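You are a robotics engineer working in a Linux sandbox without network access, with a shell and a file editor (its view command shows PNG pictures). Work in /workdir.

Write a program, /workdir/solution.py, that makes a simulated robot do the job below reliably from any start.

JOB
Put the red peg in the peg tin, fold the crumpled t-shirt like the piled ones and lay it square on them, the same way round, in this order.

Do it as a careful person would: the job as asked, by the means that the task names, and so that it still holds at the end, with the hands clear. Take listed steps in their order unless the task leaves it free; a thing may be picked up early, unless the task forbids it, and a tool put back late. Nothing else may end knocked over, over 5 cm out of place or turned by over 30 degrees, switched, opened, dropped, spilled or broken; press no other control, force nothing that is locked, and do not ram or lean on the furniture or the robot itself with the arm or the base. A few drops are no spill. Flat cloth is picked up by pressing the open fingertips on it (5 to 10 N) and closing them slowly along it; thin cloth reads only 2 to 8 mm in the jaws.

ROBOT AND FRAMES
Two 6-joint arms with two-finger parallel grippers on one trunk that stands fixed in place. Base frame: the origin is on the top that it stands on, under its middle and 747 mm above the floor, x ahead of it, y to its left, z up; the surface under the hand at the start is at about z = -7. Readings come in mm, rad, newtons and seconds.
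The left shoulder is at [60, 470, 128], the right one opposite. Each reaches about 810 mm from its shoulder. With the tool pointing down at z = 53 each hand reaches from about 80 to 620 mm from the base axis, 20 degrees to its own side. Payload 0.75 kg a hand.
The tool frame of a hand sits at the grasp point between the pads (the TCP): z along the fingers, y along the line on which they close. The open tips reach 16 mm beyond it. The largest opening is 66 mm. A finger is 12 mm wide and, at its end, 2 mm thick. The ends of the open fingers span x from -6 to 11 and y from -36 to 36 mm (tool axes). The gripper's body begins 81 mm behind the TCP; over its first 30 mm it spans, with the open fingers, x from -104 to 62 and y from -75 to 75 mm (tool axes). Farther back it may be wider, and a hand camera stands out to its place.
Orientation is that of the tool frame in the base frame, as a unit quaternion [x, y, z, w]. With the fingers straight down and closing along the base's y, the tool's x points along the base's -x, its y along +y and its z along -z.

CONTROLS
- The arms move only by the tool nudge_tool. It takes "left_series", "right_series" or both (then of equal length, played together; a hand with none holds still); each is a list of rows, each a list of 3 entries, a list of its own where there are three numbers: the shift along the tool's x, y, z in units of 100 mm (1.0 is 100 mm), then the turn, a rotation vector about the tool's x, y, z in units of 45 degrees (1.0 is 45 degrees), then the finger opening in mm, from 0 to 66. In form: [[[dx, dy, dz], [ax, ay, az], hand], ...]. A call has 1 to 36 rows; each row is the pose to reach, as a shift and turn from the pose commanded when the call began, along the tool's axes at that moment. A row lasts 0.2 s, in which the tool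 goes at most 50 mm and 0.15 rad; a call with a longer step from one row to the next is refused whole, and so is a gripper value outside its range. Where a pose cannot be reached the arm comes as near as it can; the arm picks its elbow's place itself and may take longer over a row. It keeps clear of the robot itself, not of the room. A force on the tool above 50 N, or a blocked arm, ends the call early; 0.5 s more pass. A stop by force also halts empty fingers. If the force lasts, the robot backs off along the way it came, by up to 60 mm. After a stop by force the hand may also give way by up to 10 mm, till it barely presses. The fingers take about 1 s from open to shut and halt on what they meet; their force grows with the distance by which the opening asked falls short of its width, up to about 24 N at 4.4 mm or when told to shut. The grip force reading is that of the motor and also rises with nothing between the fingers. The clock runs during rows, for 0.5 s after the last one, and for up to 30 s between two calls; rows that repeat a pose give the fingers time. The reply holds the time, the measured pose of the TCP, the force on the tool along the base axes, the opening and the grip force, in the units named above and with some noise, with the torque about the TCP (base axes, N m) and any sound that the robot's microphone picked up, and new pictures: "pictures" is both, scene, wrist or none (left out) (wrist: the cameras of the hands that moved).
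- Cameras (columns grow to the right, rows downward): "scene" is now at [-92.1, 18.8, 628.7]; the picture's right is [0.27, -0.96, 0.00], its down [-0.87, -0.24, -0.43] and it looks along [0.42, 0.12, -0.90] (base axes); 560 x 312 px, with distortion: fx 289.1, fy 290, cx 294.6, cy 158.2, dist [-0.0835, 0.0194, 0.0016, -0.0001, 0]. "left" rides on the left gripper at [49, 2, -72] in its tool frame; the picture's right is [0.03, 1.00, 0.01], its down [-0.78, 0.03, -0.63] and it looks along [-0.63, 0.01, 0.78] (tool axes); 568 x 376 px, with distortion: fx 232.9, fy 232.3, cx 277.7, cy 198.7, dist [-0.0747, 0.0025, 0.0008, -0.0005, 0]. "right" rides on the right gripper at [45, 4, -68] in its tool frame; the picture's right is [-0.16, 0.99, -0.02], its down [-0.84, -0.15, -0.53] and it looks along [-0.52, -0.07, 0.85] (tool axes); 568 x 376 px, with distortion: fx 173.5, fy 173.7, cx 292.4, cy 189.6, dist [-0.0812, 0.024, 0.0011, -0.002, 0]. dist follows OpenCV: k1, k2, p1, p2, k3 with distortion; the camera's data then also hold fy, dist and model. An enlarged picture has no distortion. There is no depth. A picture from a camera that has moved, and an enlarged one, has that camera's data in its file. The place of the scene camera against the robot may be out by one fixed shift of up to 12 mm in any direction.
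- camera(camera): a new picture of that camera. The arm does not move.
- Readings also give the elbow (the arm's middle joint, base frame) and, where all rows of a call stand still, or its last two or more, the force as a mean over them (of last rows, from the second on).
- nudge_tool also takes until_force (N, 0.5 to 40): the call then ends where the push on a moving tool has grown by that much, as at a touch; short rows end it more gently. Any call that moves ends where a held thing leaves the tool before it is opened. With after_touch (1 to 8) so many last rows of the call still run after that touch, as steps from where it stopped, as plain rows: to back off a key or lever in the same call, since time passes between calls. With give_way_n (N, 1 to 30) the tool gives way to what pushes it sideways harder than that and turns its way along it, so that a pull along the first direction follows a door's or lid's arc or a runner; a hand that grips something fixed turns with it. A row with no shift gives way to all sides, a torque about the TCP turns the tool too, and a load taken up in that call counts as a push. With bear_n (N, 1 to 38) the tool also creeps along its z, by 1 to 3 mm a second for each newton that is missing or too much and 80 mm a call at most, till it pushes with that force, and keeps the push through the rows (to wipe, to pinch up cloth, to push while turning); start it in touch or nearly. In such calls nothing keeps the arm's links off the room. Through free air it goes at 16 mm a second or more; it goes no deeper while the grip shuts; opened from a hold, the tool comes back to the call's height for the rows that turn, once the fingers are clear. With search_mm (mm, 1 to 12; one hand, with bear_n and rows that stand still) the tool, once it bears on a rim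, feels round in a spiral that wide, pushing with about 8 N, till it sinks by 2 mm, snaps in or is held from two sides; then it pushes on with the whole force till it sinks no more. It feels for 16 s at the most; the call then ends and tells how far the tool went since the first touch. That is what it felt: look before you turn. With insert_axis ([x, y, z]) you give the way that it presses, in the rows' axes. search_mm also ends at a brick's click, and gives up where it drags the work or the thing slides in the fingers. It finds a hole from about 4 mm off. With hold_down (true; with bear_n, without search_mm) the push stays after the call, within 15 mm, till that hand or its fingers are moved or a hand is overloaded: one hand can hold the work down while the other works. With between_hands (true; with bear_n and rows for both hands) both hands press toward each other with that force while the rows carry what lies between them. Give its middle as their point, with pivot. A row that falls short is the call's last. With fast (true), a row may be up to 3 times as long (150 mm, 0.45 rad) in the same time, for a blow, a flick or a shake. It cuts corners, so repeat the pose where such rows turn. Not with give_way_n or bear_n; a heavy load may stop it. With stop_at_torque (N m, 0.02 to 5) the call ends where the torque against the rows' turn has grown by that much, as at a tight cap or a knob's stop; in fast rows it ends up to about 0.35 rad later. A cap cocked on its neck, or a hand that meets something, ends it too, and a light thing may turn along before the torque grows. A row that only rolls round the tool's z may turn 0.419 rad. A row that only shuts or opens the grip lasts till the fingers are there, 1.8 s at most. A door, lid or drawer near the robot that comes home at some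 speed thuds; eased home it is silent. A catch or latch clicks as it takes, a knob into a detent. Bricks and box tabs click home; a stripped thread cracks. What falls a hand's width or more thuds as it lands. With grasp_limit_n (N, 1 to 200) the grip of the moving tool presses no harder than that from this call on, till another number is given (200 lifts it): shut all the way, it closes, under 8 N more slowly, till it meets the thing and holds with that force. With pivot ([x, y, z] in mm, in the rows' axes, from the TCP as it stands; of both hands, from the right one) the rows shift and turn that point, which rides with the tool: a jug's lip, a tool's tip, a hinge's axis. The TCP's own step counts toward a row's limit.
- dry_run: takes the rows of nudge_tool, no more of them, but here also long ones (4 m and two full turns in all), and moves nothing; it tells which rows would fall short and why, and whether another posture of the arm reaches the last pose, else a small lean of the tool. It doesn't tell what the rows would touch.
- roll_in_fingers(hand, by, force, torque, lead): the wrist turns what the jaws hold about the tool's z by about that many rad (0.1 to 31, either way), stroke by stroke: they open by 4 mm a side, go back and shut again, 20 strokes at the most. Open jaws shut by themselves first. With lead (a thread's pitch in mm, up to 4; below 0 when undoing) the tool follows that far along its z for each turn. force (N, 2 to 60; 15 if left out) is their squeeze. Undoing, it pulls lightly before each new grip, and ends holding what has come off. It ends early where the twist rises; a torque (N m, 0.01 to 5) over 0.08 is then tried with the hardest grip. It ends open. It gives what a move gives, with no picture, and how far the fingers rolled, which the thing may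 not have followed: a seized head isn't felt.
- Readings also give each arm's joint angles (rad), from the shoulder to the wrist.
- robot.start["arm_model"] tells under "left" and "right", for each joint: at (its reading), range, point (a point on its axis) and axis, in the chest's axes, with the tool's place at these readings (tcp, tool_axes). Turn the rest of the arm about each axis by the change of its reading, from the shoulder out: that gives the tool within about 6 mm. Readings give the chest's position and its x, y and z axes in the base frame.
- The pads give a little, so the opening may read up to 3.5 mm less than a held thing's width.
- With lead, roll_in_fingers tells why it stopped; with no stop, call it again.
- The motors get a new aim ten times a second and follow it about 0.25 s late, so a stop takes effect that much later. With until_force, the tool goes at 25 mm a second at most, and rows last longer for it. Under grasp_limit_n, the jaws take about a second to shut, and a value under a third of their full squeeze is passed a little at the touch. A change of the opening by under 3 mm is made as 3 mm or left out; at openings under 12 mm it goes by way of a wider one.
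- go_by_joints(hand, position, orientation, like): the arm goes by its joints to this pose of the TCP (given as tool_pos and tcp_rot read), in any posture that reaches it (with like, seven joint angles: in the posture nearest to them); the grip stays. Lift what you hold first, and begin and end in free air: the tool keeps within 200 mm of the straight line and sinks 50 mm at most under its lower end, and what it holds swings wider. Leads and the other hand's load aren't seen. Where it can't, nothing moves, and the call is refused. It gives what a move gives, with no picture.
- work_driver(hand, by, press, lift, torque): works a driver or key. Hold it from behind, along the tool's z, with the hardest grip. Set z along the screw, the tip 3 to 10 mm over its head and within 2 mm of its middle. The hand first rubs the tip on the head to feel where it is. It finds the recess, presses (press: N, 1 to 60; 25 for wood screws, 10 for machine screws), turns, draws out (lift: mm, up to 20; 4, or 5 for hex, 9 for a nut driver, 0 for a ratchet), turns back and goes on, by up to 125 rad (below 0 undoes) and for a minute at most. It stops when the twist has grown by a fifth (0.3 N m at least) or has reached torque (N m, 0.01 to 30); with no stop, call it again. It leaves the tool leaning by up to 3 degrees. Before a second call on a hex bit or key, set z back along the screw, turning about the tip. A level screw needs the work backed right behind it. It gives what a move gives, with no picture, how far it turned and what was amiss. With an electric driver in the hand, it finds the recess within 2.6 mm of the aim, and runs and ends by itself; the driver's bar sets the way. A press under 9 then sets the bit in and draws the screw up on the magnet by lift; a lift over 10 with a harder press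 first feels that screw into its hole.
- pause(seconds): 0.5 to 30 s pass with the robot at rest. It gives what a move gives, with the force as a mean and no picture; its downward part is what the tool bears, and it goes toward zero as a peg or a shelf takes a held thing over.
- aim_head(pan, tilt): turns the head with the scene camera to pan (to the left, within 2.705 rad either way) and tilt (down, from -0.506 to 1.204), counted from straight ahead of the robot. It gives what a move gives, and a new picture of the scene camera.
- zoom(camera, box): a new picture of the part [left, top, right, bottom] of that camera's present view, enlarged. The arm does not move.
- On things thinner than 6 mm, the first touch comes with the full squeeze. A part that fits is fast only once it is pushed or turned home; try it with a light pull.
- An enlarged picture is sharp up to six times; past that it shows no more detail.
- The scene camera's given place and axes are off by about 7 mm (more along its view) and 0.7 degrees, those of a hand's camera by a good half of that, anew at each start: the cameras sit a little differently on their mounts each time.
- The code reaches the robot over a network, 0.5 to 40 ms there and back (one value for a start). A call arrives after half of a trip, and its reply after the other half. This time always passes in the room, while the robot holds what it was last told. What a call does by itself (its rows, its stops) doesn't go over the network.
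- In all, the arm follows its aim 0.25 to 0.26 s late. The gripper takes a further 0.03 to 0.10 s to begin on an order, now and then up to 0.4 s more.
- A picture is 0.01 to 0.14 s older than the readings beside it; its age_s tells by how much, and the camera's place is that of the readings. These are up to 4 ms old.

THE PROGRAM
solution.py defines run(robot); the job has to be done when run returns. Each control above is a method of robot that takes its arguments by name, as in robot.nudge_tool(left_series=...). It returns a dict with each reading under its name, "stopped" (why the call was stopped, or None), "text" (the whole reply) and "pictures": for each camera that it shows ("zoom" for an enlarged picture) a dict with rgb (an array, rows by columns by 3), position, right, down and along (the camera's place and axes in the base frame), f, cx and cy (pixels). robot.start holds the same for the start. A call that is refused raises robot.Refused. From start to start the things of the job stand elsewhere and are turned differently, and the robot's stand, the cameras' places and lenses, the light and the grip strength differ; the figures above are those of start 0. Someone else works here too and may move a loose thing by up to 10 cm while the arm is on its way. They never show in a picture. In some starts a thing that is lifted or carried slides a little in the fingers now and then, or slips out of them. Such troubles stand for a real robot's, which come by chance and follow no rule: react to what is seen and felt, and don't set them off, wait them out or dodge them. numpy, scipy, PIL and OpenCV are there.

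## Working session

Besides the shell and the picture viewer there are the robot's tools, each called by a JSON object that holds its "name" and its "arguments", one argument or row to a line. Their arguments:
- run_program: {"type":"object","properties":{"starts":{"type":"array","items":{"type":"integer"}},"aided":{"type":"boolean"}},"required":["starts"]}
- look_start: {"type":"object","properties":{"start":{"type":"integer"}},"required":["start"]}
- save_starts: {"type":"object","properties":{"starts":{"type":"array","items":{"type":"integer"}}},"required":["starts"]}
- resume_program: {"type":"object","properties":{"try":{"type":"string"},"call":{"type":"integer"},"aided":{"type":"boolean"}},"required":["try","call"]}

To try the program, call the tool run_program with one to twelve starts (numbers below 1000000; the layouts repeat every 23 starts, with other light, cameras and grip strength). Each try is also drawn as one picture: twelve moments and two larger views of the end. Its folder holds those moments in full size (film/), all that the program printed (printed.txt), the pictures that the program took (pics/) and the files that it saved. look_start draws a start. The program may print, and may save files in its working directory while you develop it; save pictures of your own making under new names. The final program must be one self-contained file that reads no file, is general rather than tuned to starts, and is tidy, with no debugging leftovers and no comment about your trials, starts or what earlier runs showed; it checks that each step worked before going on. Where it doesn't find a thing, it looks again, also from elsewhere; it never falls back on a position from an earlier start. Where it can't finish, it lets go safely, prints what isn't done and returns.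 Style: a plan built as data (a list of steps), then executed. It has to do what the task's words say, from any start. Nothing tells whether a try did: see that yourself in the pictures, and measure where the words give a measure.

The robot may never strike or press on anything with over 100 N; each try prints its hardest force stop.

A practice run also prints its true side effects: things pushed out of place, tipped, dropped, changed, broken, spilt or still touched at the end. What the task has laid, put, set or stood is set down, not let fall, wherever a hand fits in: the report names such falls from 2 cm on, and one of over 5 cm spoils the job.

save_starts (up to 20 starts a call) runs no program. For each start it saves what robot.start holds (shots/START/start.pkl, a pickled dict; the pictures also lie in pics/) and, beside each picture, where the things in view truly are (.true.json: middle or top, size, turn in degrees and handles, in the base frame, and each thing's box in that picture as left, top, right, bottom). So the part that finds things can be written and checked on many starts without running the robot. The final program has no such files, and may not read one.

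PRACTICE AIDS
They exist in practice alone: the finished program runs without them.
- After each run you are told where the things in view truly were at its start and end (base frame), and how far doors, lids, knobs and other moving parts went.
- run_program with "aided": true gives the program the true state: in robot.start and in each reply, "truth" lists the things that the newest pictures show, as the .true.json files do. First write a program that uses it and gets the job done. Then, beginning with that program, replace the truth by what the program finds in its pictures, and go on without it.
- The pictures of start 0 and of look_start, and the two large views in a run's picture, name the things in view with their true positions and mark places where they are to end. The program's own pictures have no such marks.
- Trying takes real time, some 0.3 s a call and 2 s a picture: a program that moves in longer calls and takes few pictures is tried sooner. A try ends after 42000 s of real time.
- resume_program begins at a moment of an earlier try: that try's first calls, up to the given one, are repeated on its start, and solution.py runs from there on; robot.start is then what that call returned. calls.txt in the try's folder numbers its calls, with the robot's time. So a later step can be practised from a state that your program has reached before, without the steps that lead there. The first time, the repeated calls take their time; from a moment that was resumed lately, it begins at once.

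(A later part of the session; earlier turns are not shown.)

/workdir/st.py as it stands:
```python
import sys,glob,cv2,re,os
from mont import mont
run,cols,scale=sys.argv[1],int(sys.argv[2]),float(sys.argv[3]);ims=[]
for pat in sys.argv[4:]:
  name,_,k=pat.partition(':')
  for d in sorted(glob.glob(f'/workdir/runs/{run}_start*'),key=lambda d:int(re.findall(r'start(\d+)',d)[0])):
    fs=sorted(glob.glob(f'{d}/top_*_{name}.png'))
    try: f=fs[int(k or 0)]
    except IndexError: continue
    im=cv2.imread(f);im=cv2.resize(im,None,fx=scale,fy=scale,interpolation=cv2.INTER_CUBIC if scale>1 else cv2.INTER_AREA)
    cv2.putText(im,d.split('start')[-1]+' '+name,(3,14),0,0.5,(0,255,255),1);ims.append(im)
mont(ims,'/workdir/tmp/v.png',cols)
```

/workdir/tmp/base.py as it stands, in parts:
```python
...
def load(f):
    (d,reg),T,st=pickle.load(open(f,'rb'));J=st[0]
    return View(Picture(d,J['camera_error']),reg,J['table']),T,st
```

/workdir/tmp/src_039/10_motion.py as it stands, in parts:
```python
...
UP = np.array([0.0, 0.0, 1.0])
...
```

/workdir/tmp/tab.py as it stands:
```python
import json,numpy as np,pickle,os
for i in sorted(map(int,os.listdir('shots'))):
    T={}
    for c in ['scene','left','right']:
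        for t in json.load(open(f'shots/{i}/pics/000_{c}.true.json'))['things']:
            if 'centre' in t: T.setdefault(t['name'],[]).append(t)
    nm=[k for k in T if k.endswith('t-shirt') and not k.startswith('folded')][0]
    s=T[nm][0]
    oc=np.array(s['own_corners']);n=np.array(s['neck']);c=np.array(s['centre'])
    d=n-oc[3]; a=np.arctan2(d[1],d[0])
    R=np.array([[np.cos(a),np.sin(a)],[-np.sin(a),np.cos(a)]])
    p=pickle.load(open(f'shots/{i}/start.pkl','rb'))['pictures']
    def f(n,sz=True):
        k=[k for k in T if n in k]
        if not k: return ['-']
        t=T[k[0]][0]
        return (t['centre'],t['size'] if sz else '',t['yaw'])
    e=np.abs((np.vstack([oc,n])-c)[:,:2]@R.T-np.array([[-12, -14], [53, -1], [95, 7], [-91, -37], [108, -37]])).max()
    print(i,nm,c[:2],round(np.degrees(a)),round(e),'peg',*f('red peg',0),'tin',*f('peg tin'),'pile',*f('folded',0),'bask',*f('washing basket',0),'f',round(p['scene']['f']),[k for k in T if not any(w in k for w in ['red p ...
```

View /workdir/tmp/v1.png

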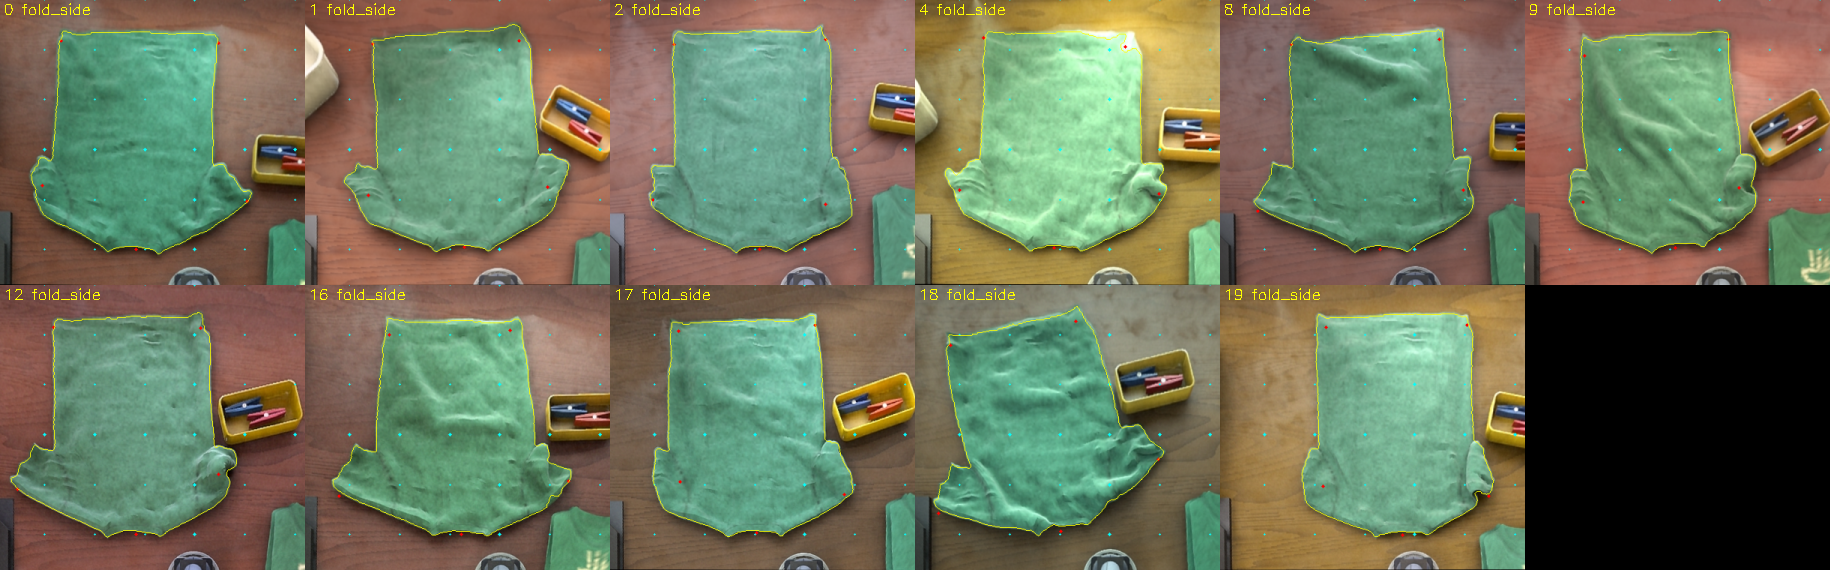

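View /workdir/tmp/v2.png

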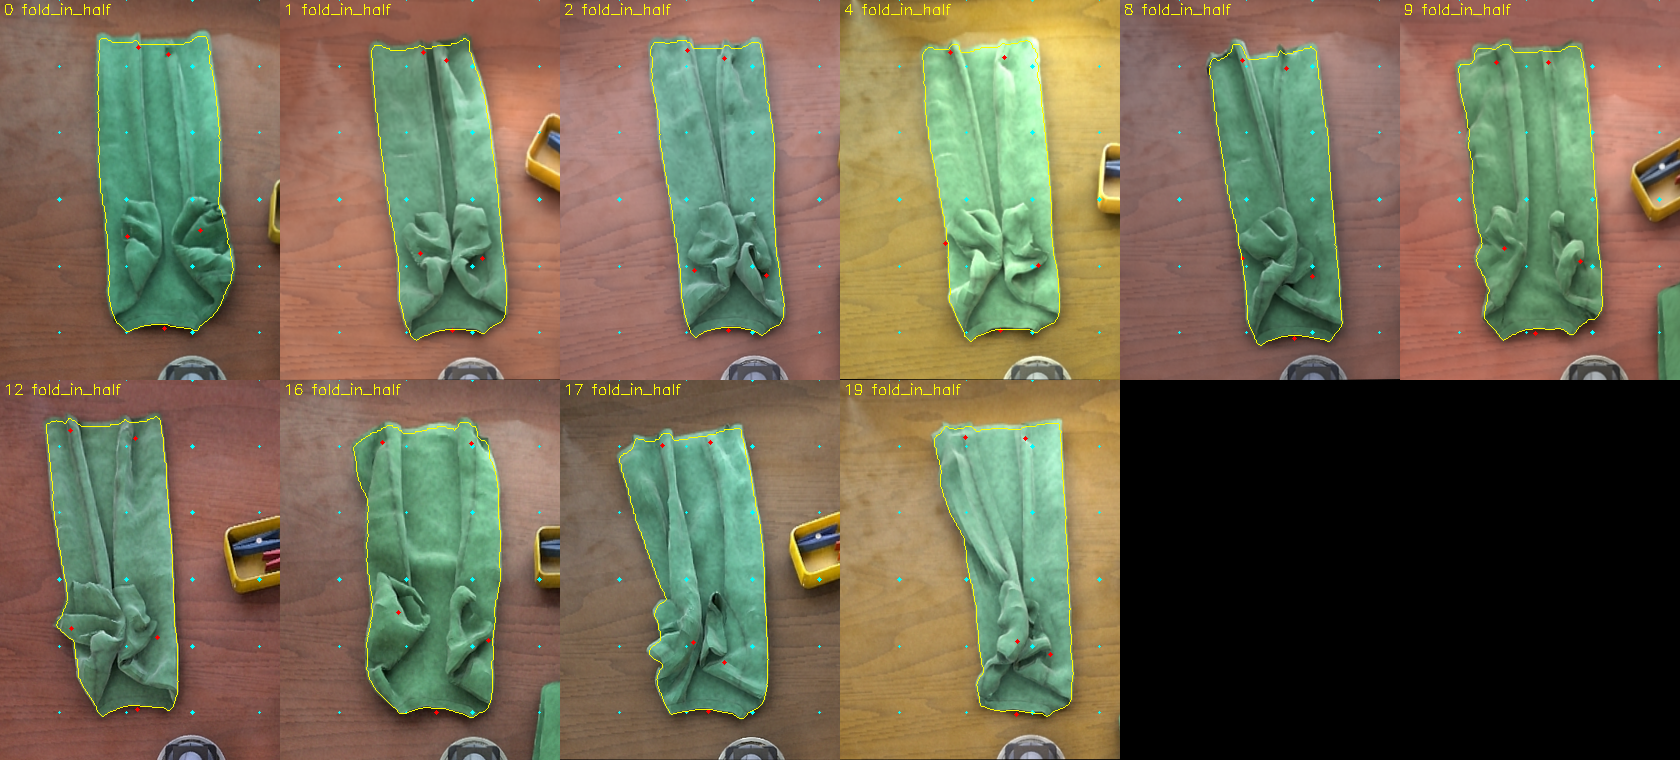

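View /workdir/tmp/v.png

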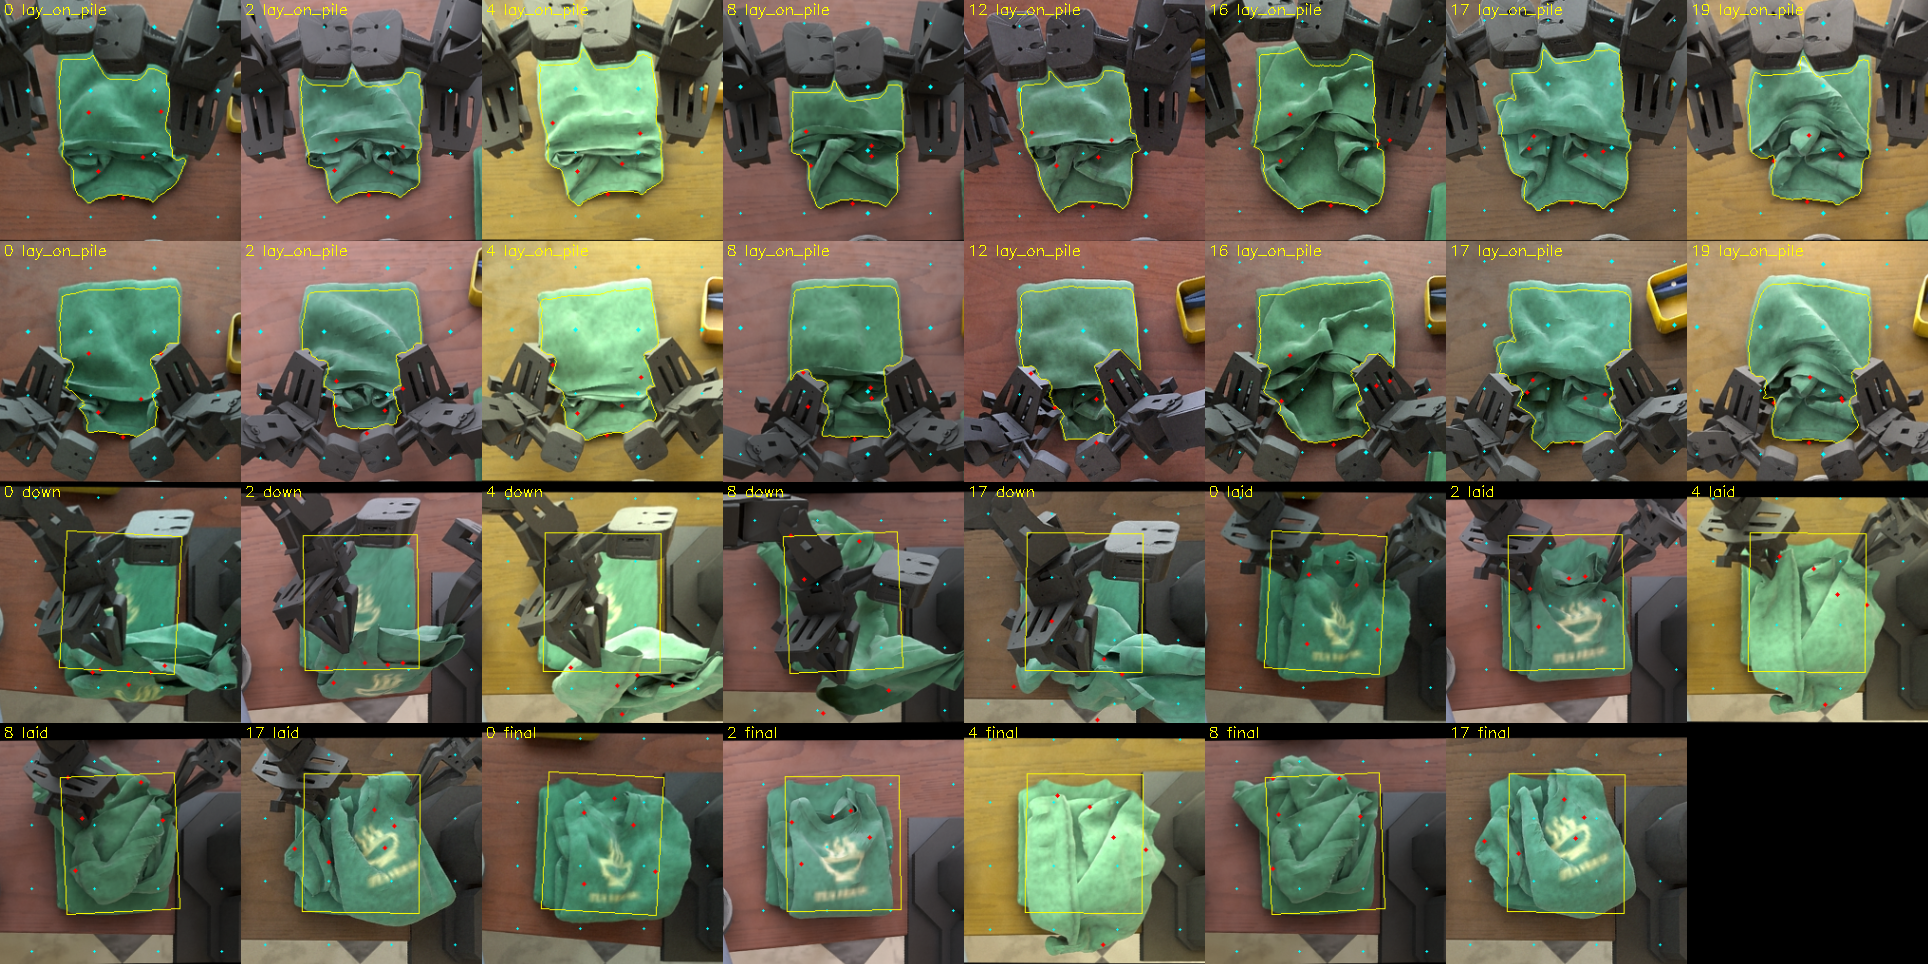

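```bash
cd /workdir
cp -r src tmp/src_040; cat tmp/p.py tmp/mock.py tmp/m1.py tmp/base.py; python3 tmp/tab.py; python3 st.py 040 6 0.75 lay_by_hem:0
```

```text
exec(open('tmp/base.py').read())
class R0: start=pickle.load(open('shots/0/start.pkl','rb'))
A=Arms(R0)
def show(h,L):
    for p,R in L:
        q=A.posture(h,vec(*p),R);W=vec(*p)-215.7*R.apply(UP);w=W-A.shoulder[h]
        pts=np.array([vec(*p)+R.apply(o) for o in ([-95,0,-125],[0,75,-105],[0,-75,-105],[55,0,-90])])
        post=lambda P:np.hypot(P[...,0]+0.146*P[...,2],P[...,1])
        print(h[0],np.round(p).tolist(),'str %.2f roll %.2f bend %.2f spin %.2f'%q,'wrist r %.0f az %.0f z %.0f'%(np.hypot(*w[:2]),heading(w),w[2]),'post',post(pts).round(),round(post(np.linspace(W,vec(*p),9)).min()))
if __name__=='__main__':
  for k,h in enumerate(HANDS):
    s=SIDE[h];y=45+s*75;sg=lambda *a:side_grip(h,0,*a)
    show(h,[((520,y+s*25,80),sg(0,42,180)),((590,y,35),sg(20,44,175))]+[((405+183*np.cos(a),y,20+155*np.sin(a)+25*a/3.14),sg(*g)) for a,g in zip(np.linspace(0,np.pi,7)[1:],[(15, 42, 150), (10, 38, 125), (5, 30, 100), (10, 25, 70), (22, 25, 40), (35, 32, 12)])]+[((211,y,24),sg(38,36,3)),((211,y+s*75,130),sg(38,36,3)),((230,y+s*20,17),sg(40,39,0)),((245,y,90),sg(35,32,25)),((280,y,180),sg(20,35,60)),((300,y,280),sg(0,42,90))])
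    for px,py in ((-18,-229),(56,-254),(0,-190)):
        y=py+s*72;rear=px-115;print()
        path=[(215, 290, 95, (-5, 55), (-25, 30)), (60, 285, 105, (-30, 60), (-55, 32)),(rear + 10, 216, 125, (-50, 64), (-65, 45))]+[(rear+175*direction(a)[0],63+157*direction(a)[1],f,l,r) for a,f,l,r in ((65, 135, (-42, 60), (-65, 45)), (40, 150, (-36, 55), (-62, 44)),(0, 175, (-30, 46), (-55, 42)))]
        show(h,[((u,y,z),sg(*an[k],f)) for u,z,f,*an in path])
exec(open('/workdir/tmp/base.py').read())
import traceback
V={};log=print;top=lambda *a,**k:None
src=open('/workdir/dev/dbg.py').read();exec(src[src.index('def profile'):])
class Fake:
    class Refused(Exception): pass
    def __init__(s): s.start=pickle.load(open('/workdir/shots/0/start.pkl','rb'));s.r=dict(s.start,stopped=None,text='');s.J=None
    def pause(s,**k): return s.r
    def dry_run(s,**k): return dict(s.r,text='all rows can be reached')
    def nudge_tool(s,**k):
        r=dict(s.r);A=s.J.arms
        for h in HANDS:
            if h+'_series' not in k: continue
            P,R=vec(*s.r[h+'_tool_pos']),Rotation.from_quat(s.r[h+'_tcp_rot']);Q=[];lp=P
            for d,a,o in k[h+'_series']:
                p=P+R.apply(vec(*d)*100);q=R*Rotation.from_rotvec(vec(*a)*np.pi/4);assert np.linalg.norm(p-lp)<50;lp=p
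                Q.append(A.posture(h,p+TIP*q.apply(UP),q))
            Q=np.array(Q);r[h+'_tool_pos']=p;r[h+'_tcp_rot']=q.as_quat();r[h+'_opening']=max(o,8);r[h+'_contact_force']=[0,0,0]
            if Q[:,0].max()>0.975 or abs(Q[:,1]).max()>2.4 or Q[:,2].min()<0.3 or abs(Q[:,3]).max()>2.8:
                print('  !',[f'{f.name}:{f.lineno}' for f in traceback.extract_stack() if 'src/' in f.filename][:2],h,p.round(),'str %.3f roll %.2f bend %.2f spin %.2f'%(Q[:,0].max(),abs(Q[:,1]).max(),Q[:,2].min(),abs(Q[:,3]).max()))
        s.r=r;return r
def mock(d,steps):
    R=Fake();J=R.J=Job(R);f=sorted(glob.glob(d+'/k_*'))[0];v,T,st=load(f)
    J.__dict__.update({k:(Box(*x[1]) if isinstance(x,tuple) and len(x)==2 and isinstance(x[0],str) else x) for k,x in st[0].items()})
    J.park()
    for step,names in steps:
        fs=[sorted(glob.glob(f"{d}/k_*_{n.split(':')[0]}.pkl"))[int((n+':0').split(':')[1])] for n in names.split()]
        J.view=lambda *a,**k:load(fs.pop(0) if len(fs)>1 else fs[0])[0]
        print('==',step.__name__)
        try: step(J)
        except Trouble as e: print('TROUBLE',e);J.park()
exec(open('/workdir/tmp/mock.py').read())
for s,v in ((17,dict(dip=1,rake=1)),(13,dict(slant=-10))):
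    V.clear();V.update(v)
    mock(f'/workdir/runs/039_start{s}',[(plan_lanes,'take_sleeves'),(take_sleeves,'take_sleeves take_sleeves:1'),(lay_by_sleeves,'lay_by_hem'),(lay_by_hem,'lay_by_hem'),(fold_right,'fold_right fold_right:1'),(fold_left,'fold_left'),(fold_in_half,'fold_in_half fold_in_half:1'),(lay_on_pile,'lay_on_pile')])
import sys,glob,pickle,os,json
sys.path[:0]=['/workdir']
import mont
for f in sorted(glob.glob('/workdir/src/*.py')): exec(compile(open(f).read(),f,'exec'))
np.set_printoptions(precision=1,suppress=True,linewidth=200)
def load(f):
    (d,reg),T,st=pickle.load(open(f,'rb'));J=st[0]
    return View(Picture(d,J['camera_error']),reg,J['table']),T,st
0 green t-shirt [123. 217.] 90 0 peg [97.0, -36.0, 1.0]  22.0 tin [259.0, -184.0, 10.0] [137.0, 76.0, 34.0] -94.0 pile [36.0, -235.0, 24.0]  -93.0 bask [462.0, 547.0, 30.0]  11.0 f 289 []
1 green t-shirt [ 82. 176.] 89 1 peg [273.0, 63.0, 6.0]  -23.0 tin [337.0, -160.0, 14.0] [149.0, 75.0, 33.0] -117.0 pile [8.0, -235.0, 29.0]  -95.0 bask [464.0, 498.0, 31.0]  42.0 f 240 []
2 green t-shirt [171. 227.] 127 1 peg [186.0, 58.0, 6.0]  -177.0 tin [360.0, -199.0, 14.0] [143.0, 69.0, 32.0] -96.0 pile [103.0, -227.0, 29.0]  -89.0 bask [375.0, 636.0, 34.0]  4.0 f 234 []
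3 green t-shirt [171. 202.] 115 1 peg [388.0, 44.0, 0.0]  -123.0 tin [232.0, -255.0, 11.0] [139.0, 70.0, 37.0] -103.0 pile [20.0, -204.0, 23.0]  -93.0 bask [457.0, 578.0, 25.0]  -13.0 f 208 []
4 green t-shirt [151. 206.] 133 1 peg [286.0, 109.0, 3.0]  86.0 tin [311.0, -159.0, 13.0] [133.0, 80.0, 37.0] -94.0 pile [35.0, -241.0, 26.0]  -91.0 bask [414.0, 529.0, 30.0]  35.0 f 217 []
5 green t-shirt [121. 207.] 91 1 peg [129.0, -20.0, 0.0]  166.0 tin [283.0, -207.0, 9.0] [129.0, 73.0, 33.0] -105.0 pile [39.0, -248.0, 23.0]  -84.0 bask [364.0, 581.0, 27.0]  -55.0 f 282 []
6 green t-shirt [137. 202.] 137 1 peg [101.0, 33.0, 4.0]  -149.0 tin [231.0, -192.0, 15.0] [149.0, 76.0, 36.0] -62.0 pile - bask [375.0, 583.0, 32.0]  6.0 f 238 []
7 green t-shirt [102. 216.] 129 1 peg [196.0, 18.0, 5.0]  -34.0 tin [268.0, -249.0, 14.0] [146.0, 75.0, 33.0] -118.0 pile [19.0, -199.0, 29.0]  -93.0 bask - f 218 []
8 green t-shirt [196. 206.] 106 1 peg [147.0, -29.0, 1.0]  -46.0 tin [306.0, -216.0, 10.0] [134.0, 73.0, 33.0] -92.0 pile [67.0, -242.0, 25.0]  -87.0 bask - f 264 []
9 green t-shirt [198. 171.] 123 1 peg [252.0, 42.0, 6.0]  -20.0 tin [318.0, -135.0, 16.0] [148.0, 75.0, 36.0] -61.0 pile [57.0, -188.0, 30.0]  -90.0 bask [497.0, 622.0, 32.0]  2.0 f 305 []
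10 green t-shirt [112. 202.] 88 1 peg [281.0, -25.0, 6.0]  29.0 tin [361.0, -244.0, 16.0] [151.0, 77.0, 36.0] -70.0 pile [51.0, -199.0, 30.0]  -93.0 bask - f 221 []
11 green t-shirt [113. 150.] 117 1 peg [401.0, 53.0, 4.0]  -153.0 tin [301.0, -204.0, 14.0] [136.0, 77.0, 35.0] -103.0 pile [54.0, -195.0, 28.0]  -96.0 bask - f 221 []
12 green t-shirt [135. 174.] 102 1 peg [110.0, 3.0, 6.0]  65.0 tin [325.0, -128.0, 15.0] [150.0, 80.0, 33.0] -77.0 pile [32.0, -235.0, 30.0]  -97.0 bask [495.0, 568.0, 34.0]  11.0 f 255 []
13 green t-shirt [171. 163.] 125 1 peg [318.0, -11.0, 6.0]  -63.0 tin [234.0, -275.0, 17.0] [146.0, 73.0, 37.0] -106.0 pile [-18.0, -229.0, 29.0]  -91.0 bask [459.0, 440.0, 32.0]  -22.0 f 230 []
14 green t-shirt [205. 146.] 93 1 peg [355.0, -21.0, 3.0]  -76.0 tin [333.0, -197.0, 14.0] [138.0, 71.0, 37.0] -96.0 pile [94.0, -218.0, 27.0]  -92.0 bask - f 232 []
15 green t-shirt [159. 192.] 106 1 peg [279.0, 18.0, 7.0]  104.0 tin [349.0, -167.0, 16.0] [135.0, 81.0, 35.0] -108.0 pile [54.0, -225.0, 30.0]  -89.0 bask [461.0, 556.0, 37.0]  -3.0 f 288 []
16 green t-shirt [172. 190.] 113 1 peg [382.0, 118.0, 7.0]  -147.0 tin [323.0, -153.0, 16.0] [133.0, 70.0, 34.0] -83.0 pile [29.0, -180.0, 30.0]  -97.0 bask [478.0, 528.0, 34.0]  3.0 f 289 []
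17 green t-shirt [176. 220.] 94 1 peg [302.0, 114.0, 5.0]  -155.0 tin [338.0, -138.0, 16.0] [149.0, 72.0, 37.0] -73.0 pile [56.0, -254.0, 28.0]  -91.0 bask [491.0, 604.0, 33.0]  -3.0 f 240 []
18 green t-shirt [117. 213.] 98 1 peg [118.0, 27.0, -1.0]  6.0 tin [384.0, -84.0, 9.0] [142.0, 75.0, 36.0] -76.0 pile [61.0, -244.0, 22.0]  -88.0 bask [455.0, 585.0, 26.0]  -23.0 f 270 []
19 green t-shirt [ 50. 159.] 121 1 peg [251.0, -32.0, 2.0]  99.0 tin [304.0, -222.0, 12.0] [147.0, 76.0, 37.0] -101.0 pile [0.0, -231.0, 25.0]  -86.0 bask - f 236 []
20 green t-shirt [182. 183.] 91 1 peg [101.0, 24.0, 4.0]  43.0 tin [317.0, -199.0, 13.0] [143.0, 76.0, 35.0] -94.0 pile [39.0, -232.0, 26.0]  -95.0 bask - f 267 []
21 green t-shirt [169. 140.] 129 1 peg [114.0, -77.0, 2.0]  -22.0 tin [322.0, -197.0, 12.0] [150.0, 71.0, 34.0] -95.0 pile [12.0, -225.0, 26.0]  -82.0 bask [365.0, 543.0, 30.0]  35.0 f 234 []
22 green t-shirt [224. 184.] 115 1 peg [296.0, 19.0, 6.0]  117.0 tin [325.0, -211.0, 14.0] [140.0, 69.0, 34.0] -71.0 pile [67.0, -216.0, 29.0]  -84.0 bask [423.0, 569.0, 31.0]  5.0 f 208 []
23 green t-shirt [123. 217.] 90 1 peg [97.0, -35.0, 1.0]  22.0 tin [259.0, -184.0, 10.0] [137.0, 76.0, 34.0] -94.0 pile [36.0, -235.0, 24.0]  -93.0 bask - f 274 []
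24 green t-shirt [ 82. 176.] 89 1 peg [273.0, 62.0, 6.0]  -23.0 tin [337.0, -160.0, 14.0] [149.0, 75.0, 33.0] -117.0 pile [8.0, -235.0, 29.0]  -95.0 bask [464.0, 498.0, 31.0]  42.0 f 267 []
25 green t-shirt [171. 227.] 127 1 peg [186.0, 58.0, 6.0]  -177.0 tin [360.0, -199.0, 14.0] [143.0, 69.0, 32.0] -96.0 pile [103.0, -227.0, 29.0]  -89.0 bask [375.0, 636.0, 34.0]  4.0 f 228 []
46 green t-shirt [123. 217.] 90 1 peg [97.0, -35.0, 1.0]  22.0 tin [259.0, -184.0, 10.0] [137.0, 76.0, 34.0] -94.0 pile [36.0, -235.0, 24.0]  -93.0 bask - f 225 []
47 green t-shirt [ 82. 176.] 89 1 peg [273.0, 62.0, 6.0]  -23.0 tin [337.0, -160.0, 14.0] [149.0, 75.0, 33.0] -117.0 pile [8.0, -235.0, 29.0]  -95.0 bask [464.0, 498.0, 31.0]  42.0 f 235 []
100 green t-shirt [196. 206.] 106 1 peg [147.0, -29.0, 1.0]  -46.0 tin [306.0, -216.0, 10.0] [134.0, 73.0, 33.0] -92.0 pile [67.0, -242.0, 25.0]  -87.0 bask - f 246 []
101 green t-shirt [198. 171.] 123 1 peg [252.0, 42.0, 6.0]  -20.0 tin [318.0, -135.0, 16.0] [148.0, 75.0, 36.0] -61.0 pile [57.0, -188.0, 30.0]  -90.0 bask [497.0, 622.0, 32.0]  2.0 f 260 []
102 green t-shirt [112. 202.] 88 1 peg [281.0, -25.0, 6.0]  29.0 tin [361.0, -244.0, 16.0] [151.0, 77.0, 36.0] -70.0 pile [51.0, -199.0, 30.0]  -93.0 bask [460.0, 520.0, 33.0]  -22.0 f 212 []
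103 green t-shirt [113. 150.] 117 1 peg [401.0, 53.0, 4.0]  -153.0 tin [301.0, -204.0, 14.0] [136.0, 77.0, 35.0] -103.0 pile [54.0, -195.0, 28.0]  -96.0 bask - f 303 []
104 green t-shirt [135. 174.] 102 1 peg [110.0, 3.0, 6.0]  65.0 tin [325.0, -128.0, 15.0] [150.0, 80.0, 33.0] -77.0 pile [32.0, -235.0, 30.0]  -97.0 bask - f 254 []
105 green t-shirt [171. 163.] 125 1 peg [318.0, -11.0, 6.0]  -63.0 tin [234.0, -275.0, 17.0] [146.0, 73.0, 37.0] -106.0 pile [-18.0, -229.0, 29.0]  -91.0 bask [459.0, 440.0, 32.0]  -22.0 f 281 []
106 green t-shirt [205. 146.] 93 1 peg [355.0, -21.0, 3.0]  -76.0 tin [333.0, -197.0, 14.0] [138.0, 71.0, 37.0] -96.0 pile [94.0, -218.0, 27.0]  -92.0 bask [447.0, 605.0, 33.0]  10.0 f 219 []
107 green t-shirt [159. 192.] 106 1 peg [279.0, 18.0, 7.0]  104.0 tin [349.0, -167.0, 16.0] [135.0, 81.0, 35.0] -108.0 pile [54.0, -225.0, 30.0]  -89.0 bask [461.0, 556.0, 37.0]  -3.0 f 250 []
108 green t-shirt [172. 190.] 113 1 peg [382.0, 118.0, 7.0]  -147.0 tin [323.0, -153.0, 16.0] [133.0, 70.0, 34.0] -83.0 pile [29.0, -180.0, 30.0]  -97.0 bask [478.0, 528.0, 34.0]  3.0 f 221 []
109 green t-shirt [176. 220.] 94 1 peg [302.0, 114.0, 5.0]  -155.0 tin [338.0, -138.0, 16.0] [149.0, 72.0, 37.0] -73.0 pile [56.0, -254.0, 28.0]  -91.0 bask [491.0, 604.0, 33.0]  -3.0 f 283 []
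110 green t-shirt [117. 213.] 98 1 peg [118.0, 27.0, -1.0]  6.0 tin [384.0, -84.0, 9.0] [142.0, 75.0, 36.0] -76.0 pile [61.0, -244.0, 22.0]  -88.0 bask - f 286 []
111 green t-shirt [ 50. 159.] 121 1 peg [251.0, -32.0, 2.0]  99.0 tin [304.0, -222.0, 12.0] [147.0, 76.0, 37.0] -101.0 pile [0.0, -231.0, 25.0]  -86.0 bask [348.0, 521.0, 29.0]  -3.0 f 208 []
```

View /workdir/tmp/v.png

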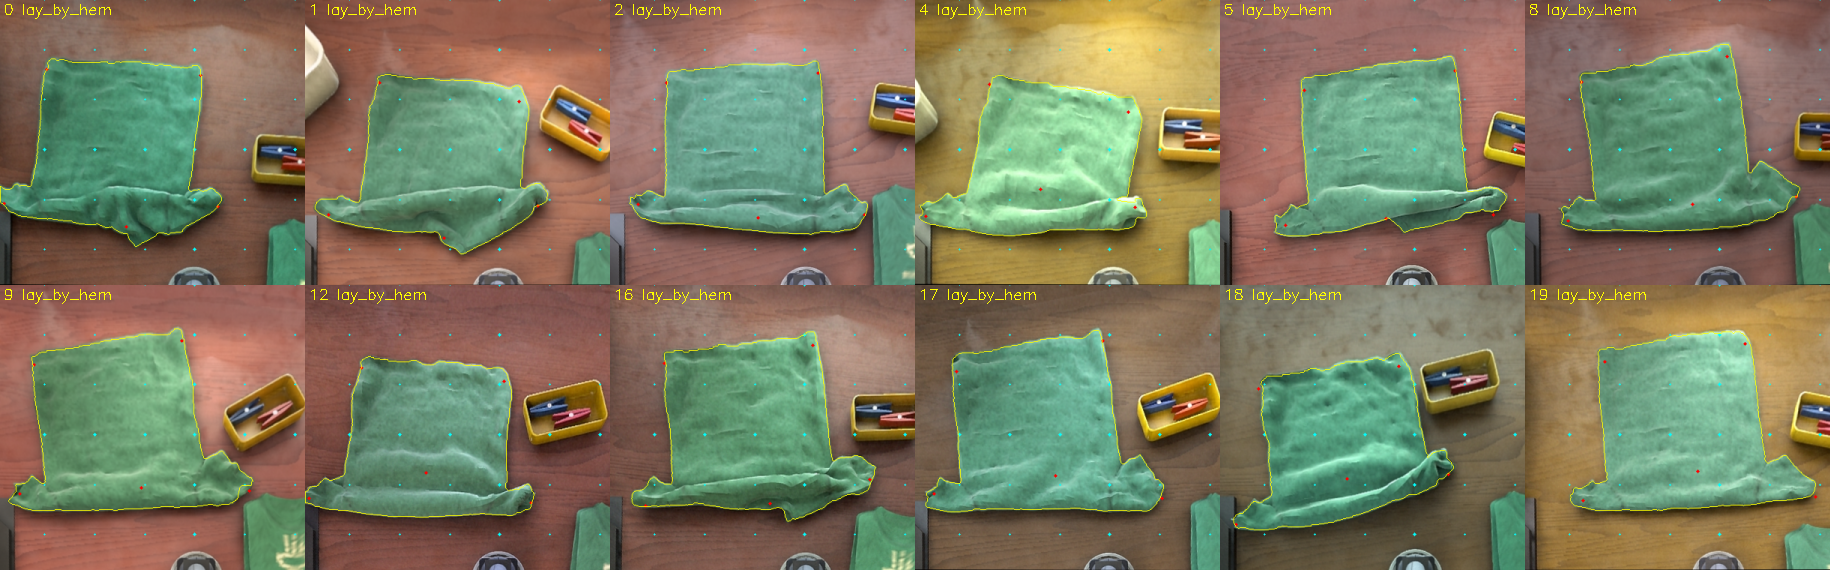

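```bash
cd /workdir; ls runs/040_start2/film; python3 - <<'E'
import pickle
s=pickle.load(open('shots/0/start.pkl','rb'))
for h in ('left','right'): print(h,s['arm_model'][h]['range'])
print([k for k in s])
E
cat shots/0/pics/*scene*.true.json | head -c 2500
```

```text
00_0s.png
01_13s.png
02_28s.png
03_52s.png
04_70s.png
05_92s.png
06_103s.png
07_126s.png
08_152s.png
09_177s.png
10_199s.png
11_224s.png
left [[-3.05433, 3.05433], [-1.81514, 1.22173], [0.0, 0.0], [0.03491, 3.10669], [-3.05433, 3.05433], [-1.8326, 2.19911], [-3.05433, 3.05433]]
right [[-3.05433, 3.05433], [-1.81514, 1.22173], [0.0, 0.0], [0.03491, 3.10669], [-3.05433, 3.05433], [-1.8326, 2.19911], [-3.05433, 3.05433]]
['stopped', 'text', 't', 'left_tool_pos', 'left_tcp_rot', 'left_contact_force', 'left_ft_torque', 'left_opening', 'left_finger_force', 'left_joint angles', 'left_elbow', 'right_tool_pos', 'right_tcp_rot', 'right_contact_force', 'right_ft_torque', 'right_opening', 'right_finger_force', 'right_joint angles', 'right_elbow', 'chest position', 'chest axes', 'head pan, tilt', 'pictures', 'arm_model']
{"time_s": 0.0, "things": [{"name": "red peg", "centre": [97.0, -36.0, 1.0], "size": [68.0, 18.0, 16.0], "yaw": 22.0, "tilt": 0, "foot_top_z": [-7.0, 9.0], "box": [335, 202, 347, 236]}, {"name": "peg tin", "top": [259.0, -184.0, -3.0], "size": [125.0, 65.0], "yaw": -94.0}, {"name": "green t-shirt", "centre": [123.0, 217.0, 18.0], "corners": [[32.0, 170.0, 16.0], [185.0, 98.0, 0.0], [191.0, 309.0, 0.0], [29.0, 288.0, -2.0]], "top_z": 66.0, "own_corners": [[137.0, 205.0, -6.0], [124.0, 270.0, -6.0], [116.0, 312.0, -2.0], [160.0, 126.0, -6.0]], "lies_open": 0.24, "neck": [161.0, 325.0, -6.0], "box": [181, 139, 295, 224]}, {"name": "blue peg", "centre": [279.0, -161.0, 5.0], "size": [68.0, 18.0, 16.0], "yaw":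 -94.0, "tilt": 0, "foot_top_z": [-3.0, 13.0], "box": [393, 152, 424, 167]}, {"name": "peg tin", "centre": [259.0, -184.0, 10.0], "size": [137.0, 76.0, 34.0], "yaw": -94.0, "tilt": 0, "foot_top_z": [-7.0, 27.0], "box": [386, 143, 452, 192]}, {"name": "washing basket", "centre": [462.0, 547.0, 30.0], "size": [310.0, 258.0, 74.0], "yaw": 11.0, "tilt": 0, "foot_top_z": [-7.0, 66.0], "box": [101, -6, 223, 94]}, {"name": "folded green t-shirt", "centre": [36.0, -235.0, 24.0], "size": [189.0, 229.0, 21.0], "yaw": -93.0, "tilt": 0, "foot_top_z": [14.0, 34.0], "box": [386, 211, 485, 332]}, {"name": "folded green t-shirt", "centre": [47.0, -231.0, 3.0], "size": [189.0, 229.0, 21.0], "yaw": -95.0, "tilt": 0, "foot_top_z": [-10.0, 15.0], "box": [378, 211, 416, 313]}]}
```

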